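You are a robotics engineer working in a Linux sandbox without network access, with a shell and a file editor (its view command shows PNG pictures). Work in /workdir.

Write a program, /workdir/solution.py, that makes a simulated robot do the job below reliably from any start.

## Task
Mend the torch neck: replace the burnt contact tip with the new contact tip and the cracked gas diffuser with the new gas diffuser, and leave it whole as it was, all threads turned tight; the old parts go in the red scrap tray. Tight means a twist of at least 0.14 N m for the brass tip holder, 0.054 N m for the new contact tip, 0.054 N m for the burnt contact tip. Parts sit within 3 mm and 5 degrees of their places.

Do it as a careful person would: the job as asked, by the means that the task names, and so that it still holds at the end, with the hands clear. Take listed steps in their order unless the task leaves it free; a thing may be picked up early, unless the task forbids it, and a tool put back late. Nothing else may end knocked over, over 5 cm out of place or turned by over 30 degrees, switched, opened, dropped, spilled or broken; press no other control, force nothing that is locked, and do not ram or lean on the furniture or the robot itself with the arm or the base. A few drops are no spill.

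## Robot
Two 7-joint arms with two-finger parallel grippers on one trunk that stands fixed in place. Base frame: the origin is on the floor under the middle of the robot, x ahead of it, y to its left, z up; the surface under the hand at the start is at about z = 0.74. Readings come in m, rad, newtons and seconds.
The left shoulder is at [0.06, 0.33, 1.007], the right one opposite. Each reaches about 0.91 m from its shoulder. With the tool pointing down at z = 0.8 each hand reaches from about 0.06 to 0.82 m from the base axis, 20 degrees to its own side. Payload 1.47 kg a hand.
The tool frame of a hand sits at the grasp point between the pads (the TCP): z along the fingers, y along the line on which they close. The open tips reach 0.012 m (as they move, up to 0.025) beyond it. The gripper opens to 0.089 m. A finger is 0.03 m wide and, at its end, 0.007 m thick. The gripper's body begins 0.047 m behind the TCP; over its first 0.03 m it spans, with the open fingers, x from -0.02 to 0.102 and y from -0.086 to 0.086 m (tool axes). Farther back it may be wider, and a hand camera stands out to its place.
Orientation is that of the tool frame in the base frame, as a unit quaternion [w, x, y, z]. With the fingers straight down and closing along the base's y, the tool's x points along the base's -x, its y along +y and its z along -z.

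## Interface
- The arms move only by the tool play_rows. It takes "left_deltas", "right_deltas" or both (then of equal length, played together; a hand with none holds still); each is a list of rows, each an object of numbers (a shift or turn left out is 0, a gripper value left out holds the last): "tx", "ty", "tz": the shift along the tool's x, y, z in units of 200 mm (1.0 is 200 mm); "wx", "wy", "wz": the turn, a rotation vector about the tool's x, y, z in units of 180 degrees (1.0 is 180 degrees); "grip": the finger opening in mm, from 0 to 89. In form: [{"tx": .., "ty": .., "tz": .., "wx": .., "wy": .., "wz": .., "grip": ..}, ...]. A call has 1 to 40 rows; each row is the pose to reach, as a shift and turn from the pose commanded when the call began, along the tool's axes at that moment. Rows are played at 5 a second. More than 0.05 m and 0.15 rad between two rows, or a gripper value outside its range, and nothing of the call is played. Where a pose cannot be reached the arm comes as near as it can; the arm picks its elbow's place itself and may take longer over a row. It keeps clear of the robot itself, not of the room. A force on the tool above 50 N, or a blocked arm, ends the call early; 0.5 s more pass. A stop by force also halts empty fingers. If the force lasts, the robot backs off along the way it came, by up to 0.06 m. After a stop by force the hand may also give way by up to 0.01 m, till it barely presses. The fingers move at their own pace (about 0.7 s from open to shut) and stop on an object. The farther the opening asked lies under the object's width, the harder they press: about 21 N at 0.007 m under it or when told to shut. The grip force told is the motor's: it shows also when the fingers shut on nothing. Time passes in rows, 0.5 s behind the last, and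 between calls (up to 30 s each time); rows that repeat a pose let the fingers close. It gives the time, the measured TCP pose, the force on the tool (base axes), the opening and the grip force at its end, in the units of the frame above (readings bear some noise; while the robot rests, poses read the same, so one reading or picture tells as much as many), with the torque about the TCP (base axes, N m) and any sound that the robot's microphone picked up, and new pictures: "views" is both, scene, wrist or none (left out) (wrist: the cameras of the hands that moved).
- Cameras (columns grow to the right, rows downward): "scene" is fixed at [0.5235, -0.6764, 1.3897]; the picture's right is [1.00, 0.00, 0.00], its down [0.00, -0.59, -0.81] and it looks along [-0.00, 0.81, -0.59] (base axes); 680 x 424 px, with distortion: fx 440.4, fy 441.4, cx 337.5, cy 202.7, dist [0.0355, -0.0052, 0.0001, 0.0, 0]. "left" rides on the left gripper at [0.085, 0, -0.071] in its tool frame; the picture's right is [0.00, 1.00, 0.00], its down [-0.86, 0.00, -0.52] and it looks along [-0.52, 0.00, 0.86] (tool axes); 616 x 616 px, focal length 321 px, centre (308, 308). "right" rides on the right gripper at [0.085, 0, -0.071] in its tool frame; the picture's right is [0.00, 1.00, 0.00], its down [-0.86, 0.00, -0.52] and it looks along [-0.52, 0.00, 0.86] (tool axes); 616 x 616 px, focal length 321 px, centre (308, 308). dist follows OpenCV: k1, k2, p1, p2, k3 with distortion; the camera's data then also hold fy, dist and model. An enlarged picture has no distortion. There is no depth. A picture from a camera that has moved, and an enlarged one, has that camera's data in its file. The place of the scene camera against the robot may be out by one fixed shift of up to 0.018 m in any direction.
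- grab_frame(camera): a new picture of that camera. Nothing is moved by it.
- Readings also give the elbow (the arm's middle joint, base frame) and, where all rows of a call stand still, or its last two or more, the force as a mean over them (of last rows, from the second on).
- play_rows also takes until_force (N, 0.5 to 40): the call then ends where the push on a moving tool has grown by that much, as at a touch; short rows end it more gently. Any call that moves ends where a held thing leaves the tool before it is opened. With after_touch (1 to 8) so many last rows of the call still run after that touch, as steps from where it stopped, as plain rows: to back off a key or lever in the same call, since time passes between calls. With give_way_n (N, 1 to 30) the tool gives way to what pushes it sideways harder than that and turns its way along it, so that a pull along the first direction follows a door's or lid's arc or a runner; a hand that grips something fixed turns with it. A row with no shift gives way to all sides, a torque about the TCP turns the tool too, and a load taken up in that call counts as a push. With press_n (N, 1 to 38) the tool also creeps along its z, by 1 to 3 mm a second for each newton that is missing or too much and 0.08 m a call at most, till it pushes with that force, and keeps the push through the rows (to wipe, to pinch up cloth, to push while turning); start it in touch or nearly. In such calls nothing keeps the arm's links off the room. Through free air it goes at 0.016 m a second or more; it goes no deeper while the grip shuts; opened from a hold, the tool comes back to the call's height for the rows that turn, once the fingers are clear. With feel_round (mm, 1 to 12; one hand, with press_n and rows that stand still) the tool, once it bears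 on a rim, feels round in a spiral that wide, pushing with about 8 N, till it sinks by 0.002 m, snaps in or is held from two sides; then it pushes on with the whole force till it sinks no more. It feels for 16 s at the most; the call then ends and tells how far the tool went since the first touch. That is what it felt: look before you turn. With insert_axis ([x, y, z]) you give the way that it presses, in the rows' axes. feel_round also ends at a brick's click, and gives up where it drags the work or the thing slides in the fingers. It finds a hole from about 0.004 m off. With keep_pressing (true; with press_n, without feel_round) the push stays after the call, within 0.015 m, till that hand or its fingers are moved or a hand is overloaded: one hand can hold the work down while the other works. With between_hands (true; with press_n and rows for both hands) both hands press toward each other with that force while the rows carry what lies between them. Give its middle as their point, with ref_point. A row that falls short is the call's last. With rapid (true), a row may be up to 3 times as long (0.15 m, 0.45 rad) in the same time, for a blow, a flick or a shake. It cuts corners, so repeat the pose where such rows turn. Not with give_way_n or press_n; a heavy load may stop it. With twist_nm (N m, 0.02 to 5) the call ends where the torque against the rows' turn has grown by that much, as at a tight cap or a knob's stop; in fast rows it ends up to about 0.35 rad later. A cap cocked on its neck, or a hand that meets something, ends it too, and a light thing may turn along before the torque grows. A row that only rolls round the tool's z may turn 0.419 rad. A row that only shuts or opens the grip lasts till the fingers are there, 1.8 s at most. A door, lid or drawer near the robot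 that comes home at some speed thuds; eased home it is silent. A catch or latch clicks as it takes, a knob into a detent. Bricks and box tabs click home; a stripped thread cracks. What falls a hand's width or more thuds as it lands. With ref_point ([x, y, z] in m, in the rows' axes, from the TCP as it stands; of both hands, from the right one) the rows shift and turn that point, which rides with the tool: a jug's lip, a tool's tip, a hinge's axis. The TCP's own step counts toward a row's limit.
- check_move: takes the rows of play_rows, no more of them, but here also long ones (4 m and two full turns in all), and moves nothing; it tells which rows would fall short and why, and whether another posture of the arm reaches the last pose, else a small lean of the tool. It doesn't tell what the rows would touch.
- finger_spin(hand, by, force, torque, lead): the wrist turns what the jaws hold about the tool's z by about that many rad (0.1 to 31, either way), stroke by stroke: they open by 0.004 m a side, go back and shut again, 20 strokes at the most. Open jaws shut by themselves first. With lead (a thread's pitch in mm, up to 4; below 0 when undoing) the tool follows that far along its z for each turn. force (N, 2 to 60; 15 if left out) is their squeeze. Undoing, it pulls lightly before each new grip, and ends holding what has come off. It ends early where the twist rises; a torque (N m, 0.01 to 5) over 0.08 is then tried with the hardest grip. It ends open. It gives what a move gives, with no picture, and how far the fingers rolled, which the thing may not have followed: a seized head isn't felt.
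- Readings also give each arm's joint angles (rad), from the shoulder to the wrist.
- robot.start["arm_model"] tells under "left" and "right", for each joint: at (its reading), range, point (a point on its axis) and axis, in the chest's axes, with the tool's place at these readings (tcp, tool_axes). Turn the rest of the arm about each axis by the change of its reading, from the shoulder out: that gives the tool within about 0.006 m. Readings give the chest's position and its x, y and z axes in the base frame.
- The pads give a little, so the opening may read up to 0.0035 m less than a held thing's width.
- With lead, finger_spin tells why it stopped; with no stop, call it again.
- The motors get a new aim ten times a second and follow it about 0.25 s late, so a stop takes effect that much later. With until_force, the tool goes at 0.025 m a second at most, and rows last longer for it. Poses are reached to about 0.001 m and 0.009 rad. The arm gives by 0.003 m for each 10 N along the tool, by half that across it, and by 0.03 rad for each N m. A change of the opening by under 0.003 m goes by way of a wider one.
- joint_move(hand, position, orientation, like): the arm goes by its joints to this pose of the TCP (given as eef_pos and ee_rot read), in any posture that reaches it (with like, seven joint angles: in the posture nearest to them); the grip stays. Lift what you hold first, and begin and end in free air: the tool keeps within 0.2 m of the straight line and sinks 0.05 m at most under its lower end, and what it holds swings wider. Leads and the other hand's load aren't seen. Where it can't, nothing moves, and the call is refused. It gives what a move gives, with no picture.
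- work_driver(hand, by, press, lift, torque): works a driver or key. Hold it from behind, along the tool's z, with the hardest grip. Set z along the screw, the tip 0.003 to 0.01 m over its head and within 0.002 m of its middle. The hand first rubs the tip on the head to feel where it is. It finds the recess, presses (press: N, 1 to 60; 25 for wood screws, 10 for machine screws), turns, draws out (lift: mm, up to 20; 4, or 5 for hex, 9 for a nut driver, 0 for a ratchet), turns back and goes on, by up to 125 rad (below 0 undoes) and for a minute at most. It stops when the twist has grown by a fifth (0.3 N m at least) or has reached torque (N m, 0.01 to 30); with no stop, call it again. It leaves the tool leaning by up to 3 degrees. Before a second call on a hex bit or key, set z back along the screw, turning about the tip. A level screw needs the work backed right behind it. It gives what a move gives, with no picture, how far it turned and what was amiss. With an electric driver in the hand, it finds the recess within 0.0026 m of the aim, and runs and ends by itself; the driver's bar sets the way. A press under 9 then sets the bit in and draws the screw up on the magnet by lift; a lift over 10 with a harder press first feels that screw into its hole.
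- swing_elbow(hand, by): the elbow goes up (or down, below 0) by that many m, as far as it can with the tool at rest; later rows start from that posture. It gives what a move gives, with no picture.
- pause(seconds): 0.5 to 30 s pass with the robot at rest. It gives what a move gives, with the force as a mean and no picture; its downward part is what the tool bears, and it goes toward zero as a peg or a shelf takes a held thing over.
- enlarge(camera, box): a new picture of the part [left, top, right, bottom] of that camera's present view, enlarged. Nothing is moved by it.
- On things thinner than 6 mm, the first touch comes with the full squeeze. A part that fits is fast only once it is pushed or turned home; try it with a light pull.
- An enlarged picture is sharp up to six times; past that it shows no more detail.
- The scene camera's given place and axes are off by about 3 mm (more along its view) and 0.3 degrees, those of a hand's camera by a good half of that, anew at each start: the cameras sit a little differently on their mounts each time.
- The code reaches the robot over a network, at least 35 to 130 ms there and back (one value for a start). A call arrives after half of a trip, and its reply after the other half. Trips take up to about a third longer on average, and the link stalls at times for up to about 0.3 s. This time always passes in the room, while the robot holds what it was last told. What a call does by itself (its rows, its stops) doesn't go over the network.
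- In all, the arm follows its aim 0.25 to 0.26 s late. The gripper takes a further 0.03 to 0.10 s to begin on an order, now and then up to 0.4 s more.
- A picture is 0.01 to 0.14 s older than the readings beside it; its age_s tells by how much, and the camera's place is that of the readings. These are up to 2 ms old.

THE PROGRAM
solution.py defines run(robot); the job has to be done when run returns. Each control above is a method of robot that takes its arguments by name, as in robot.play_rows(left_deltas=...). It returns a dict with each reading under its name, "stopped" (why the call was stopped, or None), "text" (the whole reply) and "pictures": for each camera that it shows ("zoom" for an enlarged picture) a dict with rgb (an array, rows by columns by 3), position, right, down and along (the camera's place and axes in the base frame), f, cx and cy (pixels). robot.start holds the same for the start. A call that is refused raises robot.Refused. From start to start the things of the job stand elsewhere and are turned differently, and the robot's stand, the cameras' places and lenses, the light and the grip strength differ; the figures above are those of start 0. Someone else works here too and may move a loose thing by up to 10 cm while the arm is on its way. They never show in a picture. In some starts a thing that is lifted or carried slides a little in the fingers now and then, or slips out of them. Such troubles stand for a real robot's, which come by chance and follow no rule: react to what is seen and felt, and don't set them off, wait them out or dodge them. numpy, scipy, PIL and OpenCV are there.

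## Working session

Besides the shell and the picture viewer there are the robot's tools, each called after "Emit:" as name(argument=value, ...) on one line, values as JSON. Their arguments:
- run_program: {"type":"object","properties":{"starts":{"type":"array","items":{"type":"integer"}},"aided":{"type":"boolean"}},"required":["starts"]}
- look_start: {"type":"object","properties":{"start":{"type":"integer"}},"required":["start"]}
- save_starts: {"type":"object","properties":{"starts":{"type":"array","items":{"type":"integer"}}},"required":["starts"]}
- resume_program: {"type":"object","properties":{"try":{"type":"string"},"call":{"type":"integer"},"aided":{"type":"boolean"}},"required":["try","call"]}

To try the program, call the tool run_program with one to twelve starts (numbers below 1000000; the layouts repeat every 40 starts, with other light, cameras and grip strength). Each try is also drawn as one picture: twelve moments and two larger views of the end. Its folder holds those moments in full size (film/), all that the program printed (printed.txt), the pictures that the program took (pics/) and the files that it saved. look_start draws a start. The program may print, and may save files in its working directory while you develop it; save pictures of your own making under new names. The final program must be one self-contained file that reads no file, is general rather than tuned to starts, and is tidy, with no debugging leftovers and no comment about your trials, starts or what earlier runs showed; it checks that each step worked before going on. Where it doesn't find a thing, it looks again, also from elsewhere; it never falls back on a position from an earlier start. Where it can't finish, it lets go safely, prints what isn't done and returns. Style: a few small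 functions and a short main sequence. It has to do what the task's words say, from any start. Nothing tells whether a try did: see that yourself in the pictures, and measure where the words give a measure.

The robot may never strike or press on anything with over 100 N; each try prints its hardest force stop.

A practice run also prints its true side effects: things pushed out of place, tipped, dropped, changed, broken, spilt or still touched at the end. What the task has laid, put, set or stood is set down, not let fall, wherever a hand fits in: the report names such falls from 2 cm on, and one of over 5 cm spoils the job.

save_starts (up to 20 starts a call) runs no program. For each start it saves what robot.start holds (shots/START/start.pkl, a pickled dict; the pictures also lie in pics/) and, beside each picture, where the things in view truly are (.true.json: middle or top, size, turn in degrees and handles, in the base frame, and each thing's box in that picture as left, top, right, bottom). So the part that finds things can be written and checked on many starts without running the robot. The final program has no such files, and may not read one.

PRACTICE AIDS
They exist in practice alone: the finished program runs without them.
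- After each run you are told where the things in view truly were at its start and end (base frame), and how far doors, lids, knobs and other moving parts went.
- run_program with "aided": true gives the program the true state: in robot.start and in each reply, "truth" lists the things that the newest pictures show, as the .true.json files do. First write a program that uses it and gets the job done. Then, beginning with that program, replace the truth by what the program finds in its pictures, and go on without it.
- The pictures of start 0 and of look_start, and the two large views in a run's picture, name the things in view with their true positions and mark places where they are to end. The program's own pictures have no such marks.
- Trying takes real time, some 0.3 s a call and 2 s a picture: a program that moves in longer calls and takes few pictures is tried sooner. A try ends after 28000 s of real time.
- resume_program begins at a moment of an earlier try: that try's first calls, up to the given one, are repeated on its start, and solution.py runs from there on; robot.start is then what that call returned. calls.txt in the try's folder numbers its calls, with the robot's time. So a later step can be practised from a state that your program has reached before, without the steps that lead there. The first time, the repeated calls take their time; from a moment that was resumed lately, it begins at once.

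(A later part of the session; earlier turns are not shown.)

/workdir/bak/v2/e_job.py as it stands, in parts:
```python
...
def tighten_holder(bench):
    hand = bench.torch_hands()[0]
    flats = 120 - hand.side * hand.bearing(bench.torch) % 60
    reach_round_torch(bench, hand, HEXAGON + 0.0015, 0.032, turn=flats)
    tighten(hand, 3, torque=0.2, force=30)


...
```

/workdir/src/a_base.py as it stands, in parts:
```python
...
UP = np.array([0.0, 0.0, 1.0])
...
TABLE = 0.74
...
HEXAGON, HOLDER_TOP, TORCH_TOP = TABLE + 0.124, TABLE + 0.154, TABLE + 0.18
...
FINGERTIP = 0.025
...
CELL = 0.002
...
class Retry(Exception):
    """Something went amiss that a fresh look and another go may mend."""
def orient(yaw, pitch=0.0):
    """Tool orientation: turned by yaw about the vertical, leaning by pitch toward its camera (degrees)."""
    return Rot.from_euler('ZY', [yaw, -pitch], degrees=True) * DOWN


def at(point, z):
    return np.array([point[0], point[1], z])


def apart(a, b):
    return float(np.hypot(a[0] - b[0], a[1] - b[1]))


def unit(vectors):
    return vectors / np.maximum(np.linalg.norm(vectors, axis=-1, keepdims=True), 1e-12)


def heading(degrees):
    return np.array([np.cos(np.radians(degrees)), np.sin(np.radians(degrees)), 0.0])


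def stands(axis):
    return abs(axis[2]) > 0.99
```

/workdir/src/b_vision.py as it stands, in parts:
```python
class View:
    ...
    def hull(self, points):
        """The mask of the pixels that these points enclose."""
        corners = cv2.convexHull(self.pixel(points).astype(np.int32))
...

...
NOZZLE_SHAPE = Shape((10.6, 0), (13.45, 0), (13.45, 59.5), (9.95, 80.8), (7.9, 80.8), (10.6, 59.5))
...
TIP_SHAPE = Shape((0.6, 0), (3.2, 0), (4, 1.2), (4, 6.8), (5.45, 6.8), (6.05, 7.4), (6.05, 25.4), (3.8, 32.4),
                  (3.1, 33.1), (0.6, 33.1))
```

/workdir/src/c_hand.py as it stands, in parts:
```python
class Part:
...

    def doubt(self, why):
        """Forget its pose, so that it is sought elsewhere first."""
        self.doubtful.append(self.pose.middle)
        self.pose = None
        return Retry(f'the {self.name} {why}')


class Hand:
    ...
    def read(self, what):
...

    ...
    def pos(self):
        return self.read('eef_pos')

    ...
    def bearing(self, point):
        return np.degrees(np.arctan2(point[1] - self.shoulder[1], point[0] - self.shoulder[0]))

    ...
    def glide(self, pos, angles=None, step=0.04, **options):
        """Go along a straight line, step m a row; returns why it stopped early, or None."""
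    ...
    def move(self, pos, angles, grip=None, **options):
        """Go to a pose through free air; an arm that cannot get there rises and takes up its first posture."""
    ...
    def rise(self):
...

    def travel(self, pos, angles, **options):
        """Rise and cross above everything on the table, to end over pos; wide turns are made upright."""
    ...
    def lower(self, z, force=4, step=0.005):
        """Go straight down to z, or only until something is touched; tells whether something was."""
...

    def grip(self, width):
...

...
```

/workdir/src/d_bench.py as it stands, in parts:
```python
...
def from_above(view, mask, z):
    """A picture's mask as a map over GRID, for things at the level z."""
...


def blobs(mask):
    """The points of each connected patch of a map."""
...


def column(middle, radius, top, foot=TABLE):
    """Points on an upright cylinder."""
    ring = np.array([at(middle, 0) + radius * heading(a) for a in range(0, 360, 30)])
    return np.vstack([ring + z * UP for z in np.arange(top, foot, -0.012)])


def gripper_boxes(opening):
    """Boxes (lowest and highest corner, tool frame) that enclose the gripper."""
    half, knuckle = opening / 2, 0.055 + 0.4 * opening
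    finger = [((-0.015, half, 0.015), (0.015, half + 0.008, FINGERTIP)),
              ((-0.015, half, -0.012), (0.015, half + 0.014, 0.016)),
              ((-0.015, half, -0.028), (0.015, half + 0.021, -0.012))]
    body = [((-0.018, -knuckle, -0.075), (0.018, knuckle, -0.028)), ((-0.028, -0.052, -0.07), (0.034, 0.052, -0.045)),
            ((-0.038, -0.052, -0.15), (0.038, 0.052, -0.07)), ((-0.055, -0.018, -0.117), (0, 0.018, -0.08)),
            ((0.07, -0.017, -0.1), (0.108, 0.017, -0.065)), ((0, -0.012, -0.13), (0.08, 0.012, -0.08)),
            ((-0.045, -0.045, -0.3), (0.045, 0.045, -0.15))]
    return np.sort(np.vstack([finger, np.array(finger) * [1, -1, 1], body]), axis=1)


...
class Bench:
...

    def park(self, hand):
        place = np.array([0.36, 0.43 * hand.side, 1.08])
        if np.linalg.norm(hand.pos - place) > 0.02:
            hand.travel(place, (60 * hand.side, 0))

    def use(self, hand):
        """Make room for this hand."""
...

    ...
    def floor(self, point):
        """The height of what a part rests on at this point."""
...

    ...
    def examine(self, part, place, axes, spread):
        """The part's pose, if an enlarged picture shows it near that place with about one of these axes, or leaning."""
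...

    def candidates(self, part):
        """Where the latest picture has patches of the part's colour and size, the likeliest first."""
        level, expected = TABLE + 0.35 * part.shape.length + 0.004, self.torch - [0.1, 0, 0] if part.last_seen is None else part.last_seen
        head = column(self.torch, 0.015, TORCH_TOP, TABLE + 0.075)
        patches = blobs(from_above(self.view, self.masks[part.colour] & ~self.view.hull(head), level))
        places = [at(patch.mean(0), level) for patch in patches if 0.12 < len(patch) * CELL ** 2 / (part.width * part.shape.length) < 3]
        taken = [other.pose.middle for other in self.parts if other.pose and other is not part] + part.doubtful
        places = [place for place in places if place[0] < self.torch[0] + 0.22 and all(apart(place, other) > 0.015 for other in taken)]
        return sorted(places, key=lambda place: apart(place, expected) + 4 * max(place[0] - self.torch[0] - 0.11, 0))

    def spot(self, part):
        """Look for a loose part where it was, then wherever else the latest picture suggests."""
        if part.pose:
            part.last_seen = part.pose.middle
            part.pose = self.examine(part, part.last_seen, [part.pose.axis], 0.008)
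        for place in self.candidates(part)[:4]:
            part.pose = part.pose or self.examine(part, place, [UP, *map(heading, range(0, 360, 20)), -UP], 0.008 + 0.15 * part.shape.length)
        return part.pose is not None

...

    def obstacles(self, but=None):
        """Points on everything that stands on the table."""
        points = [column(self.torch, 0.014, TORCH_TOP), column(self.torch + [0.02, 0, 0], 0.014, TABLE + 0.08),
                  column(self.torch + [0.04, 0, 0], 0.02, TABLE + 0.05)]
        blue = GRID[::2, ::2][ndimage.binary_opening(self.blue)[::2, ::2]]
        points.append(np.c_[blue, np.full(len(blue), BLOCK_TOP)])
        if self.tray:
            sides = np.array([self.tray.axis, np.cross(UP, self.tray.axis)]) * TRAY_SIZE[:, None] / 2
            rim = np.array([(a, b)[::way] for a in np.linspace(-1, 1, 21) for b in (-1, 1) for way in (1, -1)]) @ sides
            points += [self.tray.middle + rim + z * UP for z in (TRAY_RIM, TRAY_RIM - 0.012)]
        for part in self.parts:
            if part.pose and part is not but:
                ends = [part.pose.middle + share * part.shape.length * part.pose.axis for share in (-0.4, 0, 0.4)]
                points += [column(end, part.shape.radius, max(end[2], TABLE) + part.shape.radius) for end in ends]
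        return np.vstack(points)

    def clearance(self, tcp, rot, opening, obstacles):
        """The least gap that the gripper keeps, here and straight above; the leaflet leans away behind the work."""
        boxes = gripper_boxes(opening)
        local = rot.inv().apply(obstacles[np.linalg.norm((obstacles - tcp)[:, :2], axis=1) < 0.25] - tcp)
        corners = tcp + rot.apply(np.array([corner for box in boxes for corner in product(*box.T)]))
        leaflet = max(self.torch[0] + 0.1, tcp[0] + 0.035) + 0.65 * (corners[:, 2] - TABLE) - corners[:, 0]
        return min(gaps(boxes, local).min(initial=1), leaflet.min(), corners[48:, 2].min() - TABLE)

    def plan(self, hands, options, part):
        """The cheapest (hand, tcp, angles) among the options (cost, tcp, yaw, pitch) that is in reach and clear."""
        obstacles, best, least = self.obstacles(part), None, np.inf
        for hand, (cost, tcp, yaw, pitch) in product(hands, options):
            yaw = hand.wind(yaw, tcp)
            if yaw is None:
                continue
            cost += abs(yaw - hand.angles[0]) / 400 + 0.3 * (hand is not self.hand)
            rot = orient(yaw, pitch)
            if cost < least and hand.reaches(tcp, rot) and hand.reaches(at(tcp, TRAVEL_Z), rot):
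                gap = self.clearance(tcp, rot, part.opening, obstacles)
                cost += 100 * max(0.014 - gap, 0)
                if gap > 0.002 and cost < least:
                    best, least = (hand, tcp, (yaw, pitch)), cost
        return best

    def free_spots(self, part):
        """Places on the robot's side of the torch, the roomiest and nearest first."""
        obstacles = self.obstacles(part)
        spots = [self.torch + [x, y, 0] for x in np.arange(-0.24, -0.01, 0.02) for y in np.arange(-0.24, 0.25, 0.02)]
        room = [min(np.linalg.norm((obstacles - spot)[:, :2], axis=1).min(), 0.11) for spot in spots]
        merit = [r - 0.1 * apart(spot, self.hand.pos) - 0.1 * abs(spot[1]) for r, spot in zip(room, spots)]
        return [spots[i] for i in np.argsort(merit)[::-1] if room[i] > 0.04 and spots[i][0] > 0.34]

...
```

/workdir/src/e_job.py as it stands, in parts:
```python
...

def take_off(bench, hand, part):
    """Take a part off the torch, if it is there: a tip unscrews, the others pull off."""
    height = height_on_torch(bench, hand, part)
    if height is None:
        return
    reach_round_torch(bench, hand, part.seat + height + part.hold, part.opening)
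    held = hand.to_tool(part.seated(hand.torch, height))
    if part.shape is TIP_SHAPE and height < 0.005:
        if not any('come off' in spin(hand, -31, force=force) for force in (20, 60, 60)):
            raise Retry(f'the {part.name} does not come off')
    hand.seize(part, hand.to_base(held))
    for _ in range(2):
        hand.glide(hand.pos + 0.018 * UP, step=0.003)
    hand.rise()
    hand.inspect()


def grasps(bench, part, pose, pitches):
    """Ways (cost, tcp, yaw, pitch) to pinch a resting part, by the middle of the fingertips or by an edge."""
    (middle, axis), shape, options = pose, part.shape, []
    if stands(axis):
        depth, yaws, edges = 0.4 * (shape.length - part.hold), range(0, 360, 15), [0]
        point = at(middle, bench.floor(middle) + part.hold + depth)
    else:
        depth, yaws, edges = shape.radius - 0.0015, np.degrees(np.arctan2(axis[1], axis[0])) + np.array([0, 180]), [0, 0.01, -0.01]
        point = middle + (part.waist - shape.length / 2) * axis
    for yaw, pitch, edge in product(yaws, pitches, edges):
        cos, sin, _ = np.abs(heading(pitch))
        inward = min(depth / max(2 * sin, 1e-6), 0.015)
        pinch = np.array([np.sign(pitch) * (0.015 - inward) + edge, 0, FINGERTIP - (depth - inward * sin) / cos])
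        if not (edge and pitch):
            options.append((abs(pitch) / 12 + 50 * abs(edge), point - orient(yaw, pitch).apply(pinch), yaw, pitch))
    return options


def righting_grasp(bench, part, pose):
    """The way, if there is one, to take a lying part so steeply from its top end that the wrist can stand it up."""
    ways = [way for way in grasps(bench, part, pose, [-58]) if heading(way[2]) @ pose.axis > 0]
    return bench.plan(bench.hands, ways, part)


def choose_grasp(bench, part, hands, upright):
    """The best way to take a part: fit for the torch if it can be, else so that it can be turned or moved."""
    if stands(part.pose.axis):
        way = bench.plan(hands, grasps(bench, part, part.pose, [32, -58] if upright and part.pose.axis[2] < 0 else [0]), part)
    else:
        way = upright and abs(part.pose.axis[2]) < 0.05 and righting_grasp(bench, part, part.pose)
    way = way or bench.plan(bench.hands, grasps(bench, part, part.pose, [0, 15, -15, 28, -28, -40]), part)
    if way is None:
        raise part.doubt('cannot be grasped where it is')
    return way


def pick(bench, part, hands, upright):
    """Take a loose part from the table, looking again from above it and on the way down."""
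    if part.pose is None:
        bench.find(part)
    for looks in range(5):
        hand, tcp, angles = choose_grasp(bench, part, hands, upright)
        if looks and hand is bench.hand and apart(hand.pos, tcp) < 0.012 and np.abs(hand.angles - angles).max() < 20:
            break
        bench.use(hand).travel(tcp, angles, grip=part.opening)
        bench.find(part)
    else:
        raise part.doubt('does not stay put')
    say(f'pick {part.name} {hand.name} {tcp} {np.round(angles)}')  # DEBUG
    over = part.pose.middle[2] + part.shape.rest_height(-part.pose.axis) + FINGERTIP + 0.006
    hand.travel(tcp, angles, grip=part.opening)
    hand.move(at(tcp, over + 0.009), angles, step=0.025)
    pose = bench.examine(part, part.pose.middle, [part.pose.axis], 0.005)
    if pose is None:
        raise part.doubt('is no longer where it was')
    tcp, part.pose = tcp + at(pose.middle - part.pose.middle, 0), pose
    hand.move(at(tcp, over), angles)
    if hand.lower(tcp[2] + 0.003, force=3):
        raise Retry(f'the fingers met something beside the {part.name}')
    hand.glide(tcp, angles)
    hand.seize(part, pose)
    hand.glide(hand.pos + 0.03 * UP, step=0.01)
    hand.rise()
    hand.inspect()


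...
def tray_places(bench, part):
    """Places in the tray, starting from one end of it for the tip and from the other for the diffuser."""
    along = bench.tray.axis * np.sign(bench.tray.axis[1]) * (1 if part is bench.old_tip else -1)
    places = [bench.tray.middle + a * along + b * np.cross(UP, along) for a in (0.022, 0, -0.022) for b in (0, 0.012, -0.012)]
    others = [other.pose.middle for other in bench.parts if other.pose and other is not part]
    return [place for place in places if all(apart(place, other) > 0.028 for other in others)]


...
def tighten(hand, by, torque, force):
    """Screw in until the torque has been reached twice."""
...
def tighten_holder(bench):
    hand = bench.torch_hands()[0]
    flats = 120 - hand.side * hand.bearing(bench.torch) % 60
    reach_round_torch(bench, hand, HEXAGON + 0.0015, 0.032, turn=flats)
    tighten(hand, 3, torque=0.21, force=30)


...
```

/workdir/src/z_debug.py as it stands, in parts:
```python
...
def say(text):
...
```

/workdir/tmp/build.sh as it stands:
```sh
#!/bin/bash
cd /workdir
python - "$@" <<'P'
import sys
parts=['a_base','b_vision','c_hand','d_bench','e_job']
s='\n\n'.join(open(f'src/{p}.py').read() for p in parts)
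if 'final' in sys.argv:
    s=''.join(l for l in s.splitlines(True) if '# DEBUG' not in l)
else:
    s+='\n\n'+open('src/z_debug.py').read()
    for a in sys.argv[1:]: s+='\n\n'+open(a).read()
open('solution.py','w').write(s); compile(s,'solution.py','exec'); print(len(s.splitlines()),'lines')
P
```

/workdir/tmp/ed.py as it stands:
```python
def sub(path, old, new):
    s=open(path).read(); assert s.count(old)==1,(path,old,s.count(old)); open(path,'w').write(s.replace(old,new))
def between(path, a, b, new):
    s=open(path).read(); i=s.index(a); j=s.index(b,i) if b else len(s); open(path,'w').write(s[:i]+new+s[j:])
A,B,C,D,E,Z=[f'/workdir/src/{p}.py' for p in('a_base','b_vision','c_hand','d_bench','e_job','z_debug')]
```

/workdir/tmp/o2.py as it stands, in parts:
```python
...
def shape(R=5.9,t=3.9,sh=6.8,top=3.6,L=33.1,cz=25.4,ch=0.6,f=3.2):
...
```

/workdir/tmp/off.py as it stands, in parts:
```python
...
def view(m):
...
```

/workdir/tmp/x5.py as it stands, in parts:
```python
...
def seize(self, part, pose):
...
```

View /workdir/tmp/a.png

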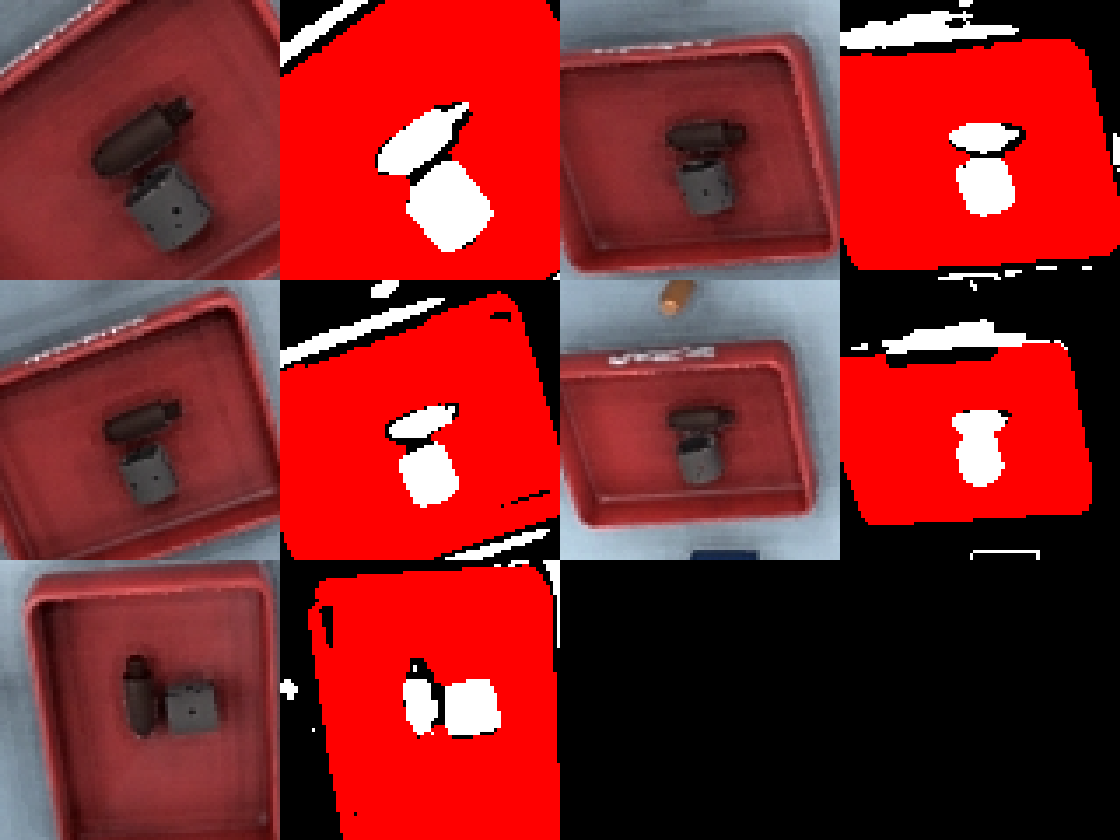

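```bash
cd /workdir; mkdir -p bak/v3; cp src/*.py bak/v3/; cat > tmp/e10.py <<'P'
exec(open('/workdir/tmp/ed.py').read())
# column moves to base (Part needs it)
col=open(D).read()
i=col.index('def column('); j=col.index('def gripper_boxes')
column=col[i:j]; open(D,'w').write(col[:i]+col[j:])
open(A,'a').write('\n\n'+column.rstrip()+'\n')
sub(C,'''    def doubt(self, why):''','''    def body(self, margin=0.0):
        """Points that enclose it."""
        spine = self.pose.middle + np.outer([-0.4, 0, 0.4], self.shape.length * self.pose.axis)
        return np.vstack([column(point, self.shape.radius + margin, point[2] + self.shape.radius) for point in spine])

    def doubt(self, why):''')
between(D,'    def candidates(self, part):','    def spot(self, part):','''    def candidates(self, part):
        """Where the latest picture has patches of the part's colour and size, the likeliest first."""
        level, area = TABLE + 0.35 * part.shape.length + 0.004, part.width * part.shape.length / CELL ** 2
        known = [column(self.torch, 0.015, TORCH_TOP, TABLE + 0.075)] + [other.body(0.002) for other in self.others(part)]
        mask = self.masks[part.colour] & ~np.any([self.view.hull(points) for points in known], axis=0)
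        places = [at(patch.mean(0), level) for patch in blobs(from_above(self.view, mask, level)) if 0.12 < len(patch) / area < 3]
        places = [place for place in places if place[0] < self.torch[0] + 0.22]
        places = [place for place in places if all(apart(place, other) > 0.015 for other in part.doubtful)]
        expected = self.torch - [0.1, 0, 0] if part.last_seen is None else part.last_seen
        return sorted(places, key=lambda place: apart(place, expected) + 4 * max(place[0] - self.torch[0] - 0.11, 0))

''')
sub(D,'''    def park(self, hand):''','''    def others(self, part):
        """The other parts that rest at known places."""
        return [other for other in self.parts if other.pose and other is not part]

    def park(self, hand):''')
between(D,'''        for part in self.parts:
            if part.pose and part is not but:''','    def clearance(','''        return np.vstack(points + [other.body() for other in self.others(but)])

    def room(self, places, part):
        """How far each of the places lies from everything but that part."""
        obstacles = self.obstacles(part)[:, :2]
        return [min(np.linalg.norm(obstacles - place[:2], axis=1).min(), self.torch[0] + 0.15 - place[0]) for place in places]

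''')
sub(D,'def obstacles(self, but=None):','def obstacles(self, but):')
sub(D,'"""Points on everything that stands on the table."""','"""Points on everything that stands on the table, but one part."""')
sub(D,'def plan(self, hands, options, part):','def plan(self, hands, options, part, opening=None):')
sub(D,'gap = self.clearance(tcp, rot, part.opening, obstacles)','gap = self.clearance(tcp, rot, opening or part.opening, obstacles)')
sub(D,'''        obstacles = self.obstacles(part)
        spots =''','''        spots =''')
sub(D,'room = [min(np.linalg.norm((obstacles - spot)[:, :2], axis=1).min(), 0.11) for spot in spots]','room = np.minimum(self.room(spots, part), 0.11)')
sub(A,'def stands(axis):','''def direction(vector):
    return np.degrees(np.arctan2(vector[1], vector[0]))


def stands(axis):''')
sub(C,"return np.degrees(np.arctan2(point[1] - self.shoulder[1], point[0] - self.shoulder[0]))","return direction(point - self.shoulder)")
sub(E,'''    others = [other.pose.middle for other in bench.parts if other.pose and other is not part]
    return [place for place in places if all(apart(place, other) > 0.028 for other in others)]''','''    return [place for place in places if all(apart(place, other.pose.middle) > 0.028 for other in bench.others(part))]''')
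sub(E,'''def take_off(bench, hand, part):''','''def resists_pull(hand):
    hand.grip(0)
    return hand.glide(hand.pos + 0.004 * UP, step=0.001, until_force=5)


def take_off(bench, hand, part):''')
sub(E,"if part.shape is TIP_SHAPE and height < 0.005:","if part.shape is TIP_SHAPE and (height < 0.003 or resists_pull(hand)):")
between(E,'def grasps(bench','def righting_grasp','''def grasps(bench, part, pose, pitches):
    """Ways (cost, tcp, yaw, pitch) to pinch a resting part; one that lies may be pinched off its waist."""
    (middle, axis), shape, options = pose, part.shape, []
    if stands(axis):
        depth, yaws, offsets = 0.4 * (shape.length - part.hold), range(0, 360, 15), [0]
        waist = at(middle, bench.floor(middle) + part.hold + depth)
    else:
        depth, yaws = shape.radius - 0.0015, (direction(axis), direction(-axis))
        offsets = [0, 0.01, -0.01] + [0.02, -0.025] * (shape is NOZZLE_SHAPE)
        waist = middle + (part.waist - shape.length / 2) * axis
    for yaw, pitch, offset in product(yaws, pitches, offsets):
        cos, sin, _ = np.abs(heading(pitch))
        inward = min(depth / max(2 * sin, 1e-6), 0.015)
        pinch = np.array([np.sign(pitch) * (0.015 - inward), 0, FINGERTIP - (depth - inward * sin) / cos])
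        if not offset or not pitch or (shape is NOZZLE_SHAPE and abs(pitch) < 45):
            tcp = waist + offset * axis - orient(yaw, pitch).apply(pinch)
            options.append((abs(pitch) / 12 + 50 * abs(offset), tcp, yaw, pitch))
    return options


''')
sub(E,'''    way = way or bench.plan(bench.hands, grasps(bench, part, part.pose, [0, 15, -15, 28, -28, -40]), part)
    if way is None:
        raise part.doubt('cannot be grasped where it is')
    return way
''','''    return way or bench.plan(bench.hands, grasps(bench, part, part.pose, [0, 15, -15, 28, -28, -40]), part)


def draw_clear(bench, part):
    """Pinch a part that lies hemmed in by its ends, and slide it sideways to where there is more room."""
    (middle, axis), opening = part.pose, min(part.shape.length + 0.014, 0.089)
    sides, z = direction(axis) + np.array([90, -90]), bench.floor(middle) + FINGERTIP + 0.003
    rooms = bench.room([middle + 0.04 * heading(side) for side in sides], part)
    options = [(-50 * room, at(middle + 0.011 * heading(side), z), side + flip, 0)
               for side, room in zip(sides, rooms) for flip in (0, 180)]
    way = not stands(axis) and bench.plan(bench.hands, options, part, opening)
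    if not way:
        raise part.doubt('cannot be grasped where it is')
    hand, tcp, angles = way
    bench.use(hand).travel(tcp, angles, grip=opening)
    pose = bench.examine(part, middle, [axis], 0.005)
    if pose is None:
        raise part.doubt('is no longer where it was')
    hand.move(at(tcp + pose.middle - middle, hand.pos[2]), angles)
    hand.lower(z, force=3)
    say(f'draw clear {part.name} {hand.name} {tcp} {np.round(angles)} short by {(hand.pos[2] - z) * 1000:.1f}')  # DEBUG
    if hand.pos[2] < z + 0.7 * part.shape.radius:
        hand.grip(0)
        hand.glide(hand.pos + 0.002 * UP + 0.04 * unit(at(tcp - middle, 0)), step=0.005, until_force=4)
        hand.grip(opening)
    hand.rise()
    raise Retry(f'the {part.name} lies hemmed in')
''')
sub(E,"hand, tcp, angles = choose_grasp(bench, part, hands, upright)\n","hand, tcp, angles = choose_grasp(bench, part, hands, upright) or draw_clear(bench, part)\n")
sub(E,'''        raise Retry(f'the fingers met something beside the {part.name}')''','''        draw_clear(bench, part)''')
sub(E,"tighten(hand, 3, torque=0.21, force=30)","tighten(hand, 3, torque=0.2, force=30)")
P
python tmp/e10.py && tmp/build.sh && sed -n '/^def pick/,/^def placings/p' src/e_job.py
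```

```text
1229 lines
def pick(bench, part, hands, upright):
    """Take a loose part from the table, looking again from above it and on the way down."""
    if part.pose is None:
        bench.find(part)
    for looks in range(5):
        hand, tcp, angles = choose_grasp(bench, part, hands, upright) or draw_clear(bench, part)
        if looks and hand is bench.hand and apart(hand.pos, tcp) < 0.012 and np.abs(hand.angles - angles).max() < 20:
            break
        bench.use(hand).travel(tcp, angles, grip=part.opening)
        bench.find(part)
    else:
        raise part.doubt('does not stay put')
    say(f'pick {part.name} {hand.name} {tcp} {np.round(angles)}')  # DEBUG
    over = part.pose.middle[2] + part.shape.rest_height(-part.pose.axis) + FINGERTIP + 0.006
    hand.travel(tcp, angles, grip=part.opening)
    hand.move(at(tcp, over + 0.009), angles, step=0.025)
    pose = bench.examine(part, part.pose.middle, [part.pose.axis], 0.005)
    if pose is None:
        raise part.doubt('is no longer where it was')
    tcp, part.pose = tcp + at(pose.middle - part.pose.middle, 0), pose
    hand.move(at(tcp, over), angles)
    if hand.lower(tcp[2] + 0.003, force=3):
        draw_clear(bench, part)
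    hand.glide(tcp, angles)
    hand.seize(part, pose)
    hand.glide(hand.pos + 0.03 * UP, step=0.01)
    hand.rise()
    hand.inspect()


def placings(bench, part, place, pitches):
```

```bash
cd /workdir; cat > tmp/e11.py <<'P'
exec(open('/workdir/tmp/ed.py').read())
between(E,'def draw_clear(','def pick(','''def draw_clear(bench, part):
    """Pinch a part that lies hemmed in by its ends, and slide it to the roomier side; tells whether it did."""
    (middle, axis), opening = part.pose, min(part.shape.length + 0.014, 0.089)
    sides, z = direction(axis) + np.array([90, -90]), bench.floor(middle) + FINGERTIP + 0.003
    rooms = bench.room([middle + 0.04 * heading(side) for side in sides], part)
    options = [(-50 * room, at(middle + 0.011 * heading(side), z), side + flip, 0)
               for side, room in zip(sides, rooms) for flip in (0, 180)]
    way = not stands(axis) and bench.plan(bench.hands, options, part, opening)
    if not way:
        return False
    hand, tcp, angles = way
    bench.use(hand).travel(tcp, angles, grip=opening)
    hand.move(at(tcp + bench.confirm(part), hand.pos[2]), angles)
    hand.lower(z, force=3)
    say(f'draw clear {part.name} {hand.name} {tcp} {np.round(angles)} short by {(hand.pos[2] - z) * 1000:.1f}')  # DEBUG
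    if hand.pos[2] > z + 0.7 * part.shape.radius:
        return False
    hand.grip(0)
    hand.glide(hand.pos + 0.002 * UP + 0.04 * unit(at(tcp - middle, 0)), step=0.005, until_force=4)
    hand.grip(opening)
    part.pose, part.last_seen = None, hand.pos
    hand.rise()
    return True


''')
sub(E,'''        hand, tcp, angles = choose_grasp(bench, part, hands, upright) or draw_clear(bench, part)
''','''        way = choose_grasp(bench, part, hands, upright)
        if way is None:
            raise Retry(f'the {part.name} lay hemmed in') if draw_clear(bench, part) else part.doubt('cannot be grasped')
        hand, tcp, angles = way
''')
sub(E,'''    pose = bench.examine(part, part.pose.middle, [part.pose.axis], 0.005)
    if pose is None:
        raise part.doubt('is no longer where it was')
    tcp, part.pose = tcp + at(pose.middle - part.pose.middle, 0), pose
''','''    tcp = tcp + bench.confirm(part)
''')
sub(E,'''        draw_clear(bench, part)
    hand.glide(tcp, angles)
    hand.seize(part, pose)''','''        draw_clear(bench, part)
        raise Retry(f'the fingers met something beside the {part.name}')
    hand.glide(tcp, angles)
    hand.seize(part, part.pose)''')
sub(D,'''    def candidates(self, part):''','''    def confirm(self, part):
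        """Take a last look at a part; returns by how much its place was corrected."""
        pose = self.examine(part, part.pose.middle, [part.pose.axis], 0.005)
        if pose is None:
            raise part.doubt('is no longer where it was')
        shift, part.pose = at(pose.middle - part.pose.middle, 0), pose
        return shift

    def candidates(self, part):''')
P
python tmp/e11.py; cat > tmp/x6.py <<'P'
_choose = choose_grasp
_forced = set()
def choose_grasp(bench, part, hands, upright):
    if not stands(part.pose.axis) and part.name not in _forced and FORCE_CLEAR(bench):
        _forced.add(part.name)
        return None
    return _choose(bench, part, hands, upright)
def FORCE_CLEAR(bench):
    return round(bench.torch[1], 2) == -0.05
P
tmp/build.sh tmp/x5.py tmp/x6.py
```

```text
1276 lines
```

Emit:
run_program(starts=[2,14,3,4,13,39,6,8], aided=true)

```text
start 2: the program ran to its end; ended at 776 s after 404 calls; force stops 1, the hardest at 50 N; side effects: none; picture: runs/027_start2/film.png
truly, at the start (base frame, m): new gas diffuser middle [0.587, 0.014, 0.749], turned 79.0 degrees; new contact tip middle [0.554, -0.024, 0.756], turned -84.0 degrees; copper nozzle middle [0.545, -0.1, 0.879], turned -90.0 degrees; burnt contact tip middle [0.545, -0.1, 0.904], turned -90.0 degrees; neck scrap tray top [0.511, -0.304, 0.744], turned -55.0 degrees
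truly, at the end (base frame, m): new contact tip middle [0.545, -0.1, 0.904], turned 78.0 degrees; copper nozzle middle [0.545, -0.1, 0.879], turned -48.0 degrees; burnt contact tip middle [0.497, -0.285, 0.75], turned 105.0 degrees; cracked gas diffuser middle [0.525, -0.282, 0.753], turned -114.0 degrees; neck scrap tray top [0.51, -0.305, 0.744], turned -55.0 degrees; red scrap tray middle [0.51, -0.305, 0.752], turned -55.0 degrees
t 776.3

start 14: the program ran to its end; ended at 961 s after 561 calls; force stops 0; side effects: none; picture: runs/027_start14/film.png
truly, at the start (base frame, m): new gas diffuser middle [0.655, 0.143, 0.749], turned -113.0 degrees; new contact tip middle [0.568, 0.046, 0.756], turned 85.0 degrees; copper nozzle middle [0.645, -0.05, 0.879], turned -90.0 degrees; burnt contact tip middle [0.645, -0.05, 0.904], turned -90.0 degrees; neck scrap tray top [0.564, -0.112, 0.744], turned -77.0 degrees
truly, at the end (base frame, m): brown insulator middle [0.645, -0.05, 0.86], turned -90.0 degrees; new gas diffuser middle [0.645, -0.05, 0.883], turned -110.0 degrees; brass tip holder middle [0.645, -0.05, 0.879], turned -105.0 degrees; new contact tip middle [0.645, -0.05, 0.904], turned 177.0 degrees; copper nozzle middle [0.645, -0.05, 0.879], turned -45.0 degrees; burnt contact tip middle [0.563, -0.127, 0.75], turned -109.0 degrees; cracked gas diffuser middle [0.542, -0.153, 0.754], turned -116.0 degrees; neck scrap tray top [0.563, -0.111, 0.744], turned -77.0 degrees
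t 960.9 442  contact tip cannot be grasped | 454  contact tip cannot be grasped | 508  contact tip cannot be grasped | 536  contact tip cannot be grasped | 582 tact tip is nowhere to be seen | 842 zzle: the nozzle lay hemmed in

start 3: the program ran to its end; ended at 775 s after 413 calls; force stops 0; side effects: none; picture: runs/027_start3/film.png
truly, at the start (base frame, m): new gas diffuser middle [0.426, 0.224, 0.749], turned -69.0 degrees; new contact tip middle [0.471, -0.247, 0.756], turned 130.0 degrees; copper nozzle middle [0.545, -0.05, 0.879], turned -90.0 degrees; burnt contact tip middle [0.545, -0.05, 0.904], turned -90.0 degrees; neck scrap tray top [0.551, -0.256, 0.744], turned -86.0 degrees; red scrap tray middle [0.551, -0.256, 0.752], turned -86.0 degrees
truly, at the end (base frame, m): new gas diffuser middle [0.545, -0.05, 0.883], turned 118.0 degrees; new contact tip middle [0.545, -0.05, 0.904], turned -66.0 degrees; copper nozzle middle [0.545, -0.05, 0.879], turned -91.0 degrees; burnt contact tip middle [0.549, -0.236, 0.75], turned -31.0 degrees; cracked gas diffuser middle [0.575, -0.209, 0.754], turned 101.0 degrees; neck scrap tray top [0.551, -0.257, 0.744], turned -85.0 degrees; red scrap tray middle [0.551, -0.257, 0.752], turned -85.0 degrees
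t 774.9 309 urnt contact tip lay hemmed in | 484  new contact tip lay hemmed in

start 4: the program ran to its end; ended at 725 s after 356 calls; force stops 0; side effects: none; picture: runs/027_start4/film.png
truly, at the start (base frame, m): new gas diffuser middle [0.496, 0.042, 0.749], turned 128.0 degrees; new contact tip middle [0.512, -0.158, 0.756], turned 90.0 degrees; copper nozzle middle [0.595, -0.1, 0.879], turned -90.0 degrees; burnt contact tip middle [0.595, -0.1, 0.904], turned -90.0 degrees; neck scrap tray top [0.595, -0.306, 0.744], turned -88.0 degrees
truly, at the end (base frame, m): brown insulator middle [0.595, -0.1, 0.86], turned -90.0 degrees; new gas diffuser middle [0.595, -0.1, 0.883], turned -114.0 degrees; brass tip holder middle [0.595, -0.1, 0.879], turned -104.0 degrees; new contact tip middle [0.595, -0.1, 0.904], turned -159.0 degrees; copper nozzle middle [0.595, -0.1, 0.879], turned -99.0 degrees; burnt contact tip middle [0.584, -0.306, 0.76], turned 6.0 degrees; cracked gas diffuser middle [0.598, -0.282, 0.753], turned -129.0 degrees; neck scrap tray top [0.595, -0.306, 0.744], turned -88.0 degrees; red scrap tray middle [0.595, -0.306, 0.752], turned -88.0 degrees
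t 724.6 350 user is no longer where it was

start 13: the program ran to its end; ended at 400 s after 354 calls; force stops 0; side effects: none; picture: runs/027_start13/film.png
truly, at the start (base frame, m): new gas diffuser middle [0.455, 0.047, 0.749], turned 124.0 degrees; new contact tip middle [0.578, 0.093, 0.756], turned 107.0 degrees; copper nozzle middle [0.545, -0.1, 0.879], turned -90.0 degrees; burnt contact tip middle [0.545, -0.1, 0.904], turned -90.0 degrees; neck scrap tray top [0.548, -0.308, 0.744], turned -98.0 degrees
truly, at the end (base frame, m): new gas diffuser middle [0.455, 0.047, 0.749], turned 124.0 degrees; brass tip holder middle [0.545, -0.1, 0.879], turned -90.0 degrees; new contact tip middle [0.578, 0.093, 0.756], turned 107.0 degrees; copper nozzle middle [0.443, -0.183, 0.754], turned -163.0 degrees; burnt contact tip middle [0.545, -0.1, 0.904], turned -90.0 degrees; cracked gas diffuser middle [0.677, -0.186, 0.75], turned -5.0 degrees; neck scrap tray top [0.548, -0.308, 0.744], turned -98.0 degrees; red scrap tray middle [0.548, -0.308, 0.752], turned -98.0 degrees
Stopped, as the cracked gas diffuser cannot be grasped. Not done: scrapping the cracked diffuser, tightening the holder, scrapping the burnt tip, checking the tray, fitting the new diffuser, fitting the new tip, putting the nozzle back.
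t 400.1 164 diffuser is nowhere to be seen | 219 diffuser is nowhere to be seen | 236 gas diffuser cannot be grasped | 246 gas diffuser cannot be grasped | 312 diffuser is nowhere to be seen | 379 diffuser is nowhere to be seen | 391 gas diffuser cannot be grasped | 391 gas diffuser cannot be grasped

start 39: the program ran to its end; ended at 559 s after 353 calls; force stops 0; side effects: none; picture: runs/027_start39/film.png
truly, at the start (base frame, m): new gas diffuser middle [0.434, 0.117, 0.749], turned 176.0 degrees; new contact tip middle [0.615, 0.083, 0.756], turned 28.0 degrees; copper nozzle middle [0.545, -0.05, 0.879], turned -90.0 degrees; burnt contact tip middle [0.545, -0.05, 0.904], turned -90.0 degrees; neck scrap tray top [0.504, -0.235, 0.744], turned 159.0 degrees
truly, at the end (base frame, m): brown insulator middle [0.545, -0.05, 0.86], turned -90.0 degrees; new gas diffuser middle [0.434, 0.117, 0.749], turned 176.0 degrees; brass tip holder middle [0.545, -0.05, 0.879], turned -102.0 degrees; new contact tip middle [0.615, 0.083, 0.756], turned 28.0 degrees; burnt contact tip middle [0.508, -0.087, 0.746], turned 173.0 degrees; cracked gas diffuser middle [0.525, -0.243, 0.753], turned -92.0 degrees; neck scrap tray top [0.504, -0.235, 0.744], turned 159.0 degrees; red scrap tray middle [0.504, -0.235, 0.752], turned 159.0 degrees
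Stopped, as the burnt contact tip cannot be grasped. Not done: scrapping the burnt tip, checking the tray, fitting the new diffuser, fitting the new tip, putting the nozzle back.
t 558.8 324  contact tip cannot be grasped | 405 tact tip is nowhere to be seen | 414  contact tip cannot be grasped | 480 tact tip is nowhere to be seen | 480  contact tip cannot be grasped | 547 tact tip is nowhere to be seen | 554  contact tip cannot be grasped | 554  contact tip cannot be grasped

start 6: the program ran to its end; ended at 849 s after 461 calls; force stops 0; side effects: none; picture: runs/027_start6/film.png
truly, at the start (base frame, m): new gas diffuser middle [0.63, 0.051, 0.749], turned 58.0 degrees; new contact tip middle [0.637, -0.161, 0.756], turned -51.0 degrees; copper nozzle middle [0.545, -0.05, 0.879], turned -90.0 degrees; burnt contact tip middle [0.545, -0.05, 0.904], turned -90.0 degrees; neck scrap tray top [0.449, -0.23, 0.744], turned -125.0 degrees; red scrap tray middle [0.449, -0.23, 0.752], turned -125.0 degrees
truly, at the end (base frame, m): brown insulator middle [0.545, -0.05, 0.86], turned -90.0 degrees; new gas diffuser middle [0.545, -0.05, 0.883], turned -131.0 degrees; brass tip holder middle [0.545, -0.05, 0.879], turned -103.0 degrees; new contact tip middle [0.545, -0.05, 0.904], turned -31.0 degrees; copper nozzle middle [0.546, -0.05, 0.879], turned 160.0 degrees; burnt contact tip middle [0.449, -0.231, 0.76], turned -175.0 degrees; cracked gas diffuser middle [0.471, -0.193, 0.753], turned -166.0 degrees; neck scrap tray top [0.449, -0.23, 0.744], turned -125.0 degrees; red scrap tray middle [0.449, -0.23, 0.752], turned -125.0 degrees
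t 848.8 380 new gas diffuser lay hemmed in | 527  new contact tip did not go in | 697 zzle: the nozzle lay hemmed in

start 8: the program ran to its end; ended at 1291 s after 886 calls; force stops 0; side effects: none; picture: runs/027_start8/film.png
truly, at the start (base frame, m): new gas diffuser middle [0.43, 0.038, 0.749], turned -28.0 degrees; new contact tip middle [0.417, -0.137, 0.756], turned 21.0 degrees; copper nozzle middle [0.545, -0.05, 0.879], turned -90.0 degrees; burnt contact tip middle [0.545, -0.05, 0.904], turned -90.0 degrees; neck scrap tray top [0.53, -0.25, 0.744], turned -85.0 degrees
truly, at the end (base frame, m): brown insulator middle [0.545, -0.05, 0.86], turned -90.0 degrees; new gas diffuser middle [0.43, 0.038, 0.749], turned -28.0 degrees; brass tip holder middle [0.545, -0.05, 0.879], turned -103.0 degrees; new contact tip middle [0.417, -0.137, 0.756], turned 21.0 degrees; copper nozzle middle [0.344, -0.049, 0.78], turned -90.0 degrees; burnt contact tip middle [0.342, 0.132, 0.746], turned 75.0 degrees; cracked gas diffuser middle [0.533, -0.25, 0.753], turned -154.0 degrees; neck scrap tray top [0.53, -0.25, 0.744], turned -85.0 degrees; red scrap tray middle [0.53, -0.25, 0.752], turned -85.0 degrees
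Stopped, as the burnt contact tip is no longer where it was. Not done: scrapping the burnt tip, checking the tray, fitting the new diffuser, fitting the new tip, putting the nozzle back.
t 1290.8 331 urnt contact tip lay hemmed in | 512 contact tip is not in the tray | 679 contact tip is not in the tray | 829 contact tip is not in the tray | 1024 contact tip is not in the tray | 1186 contact tip is not in the tray | 1284  tip is no longer where it was | 1284  tip is no longer where it was
```

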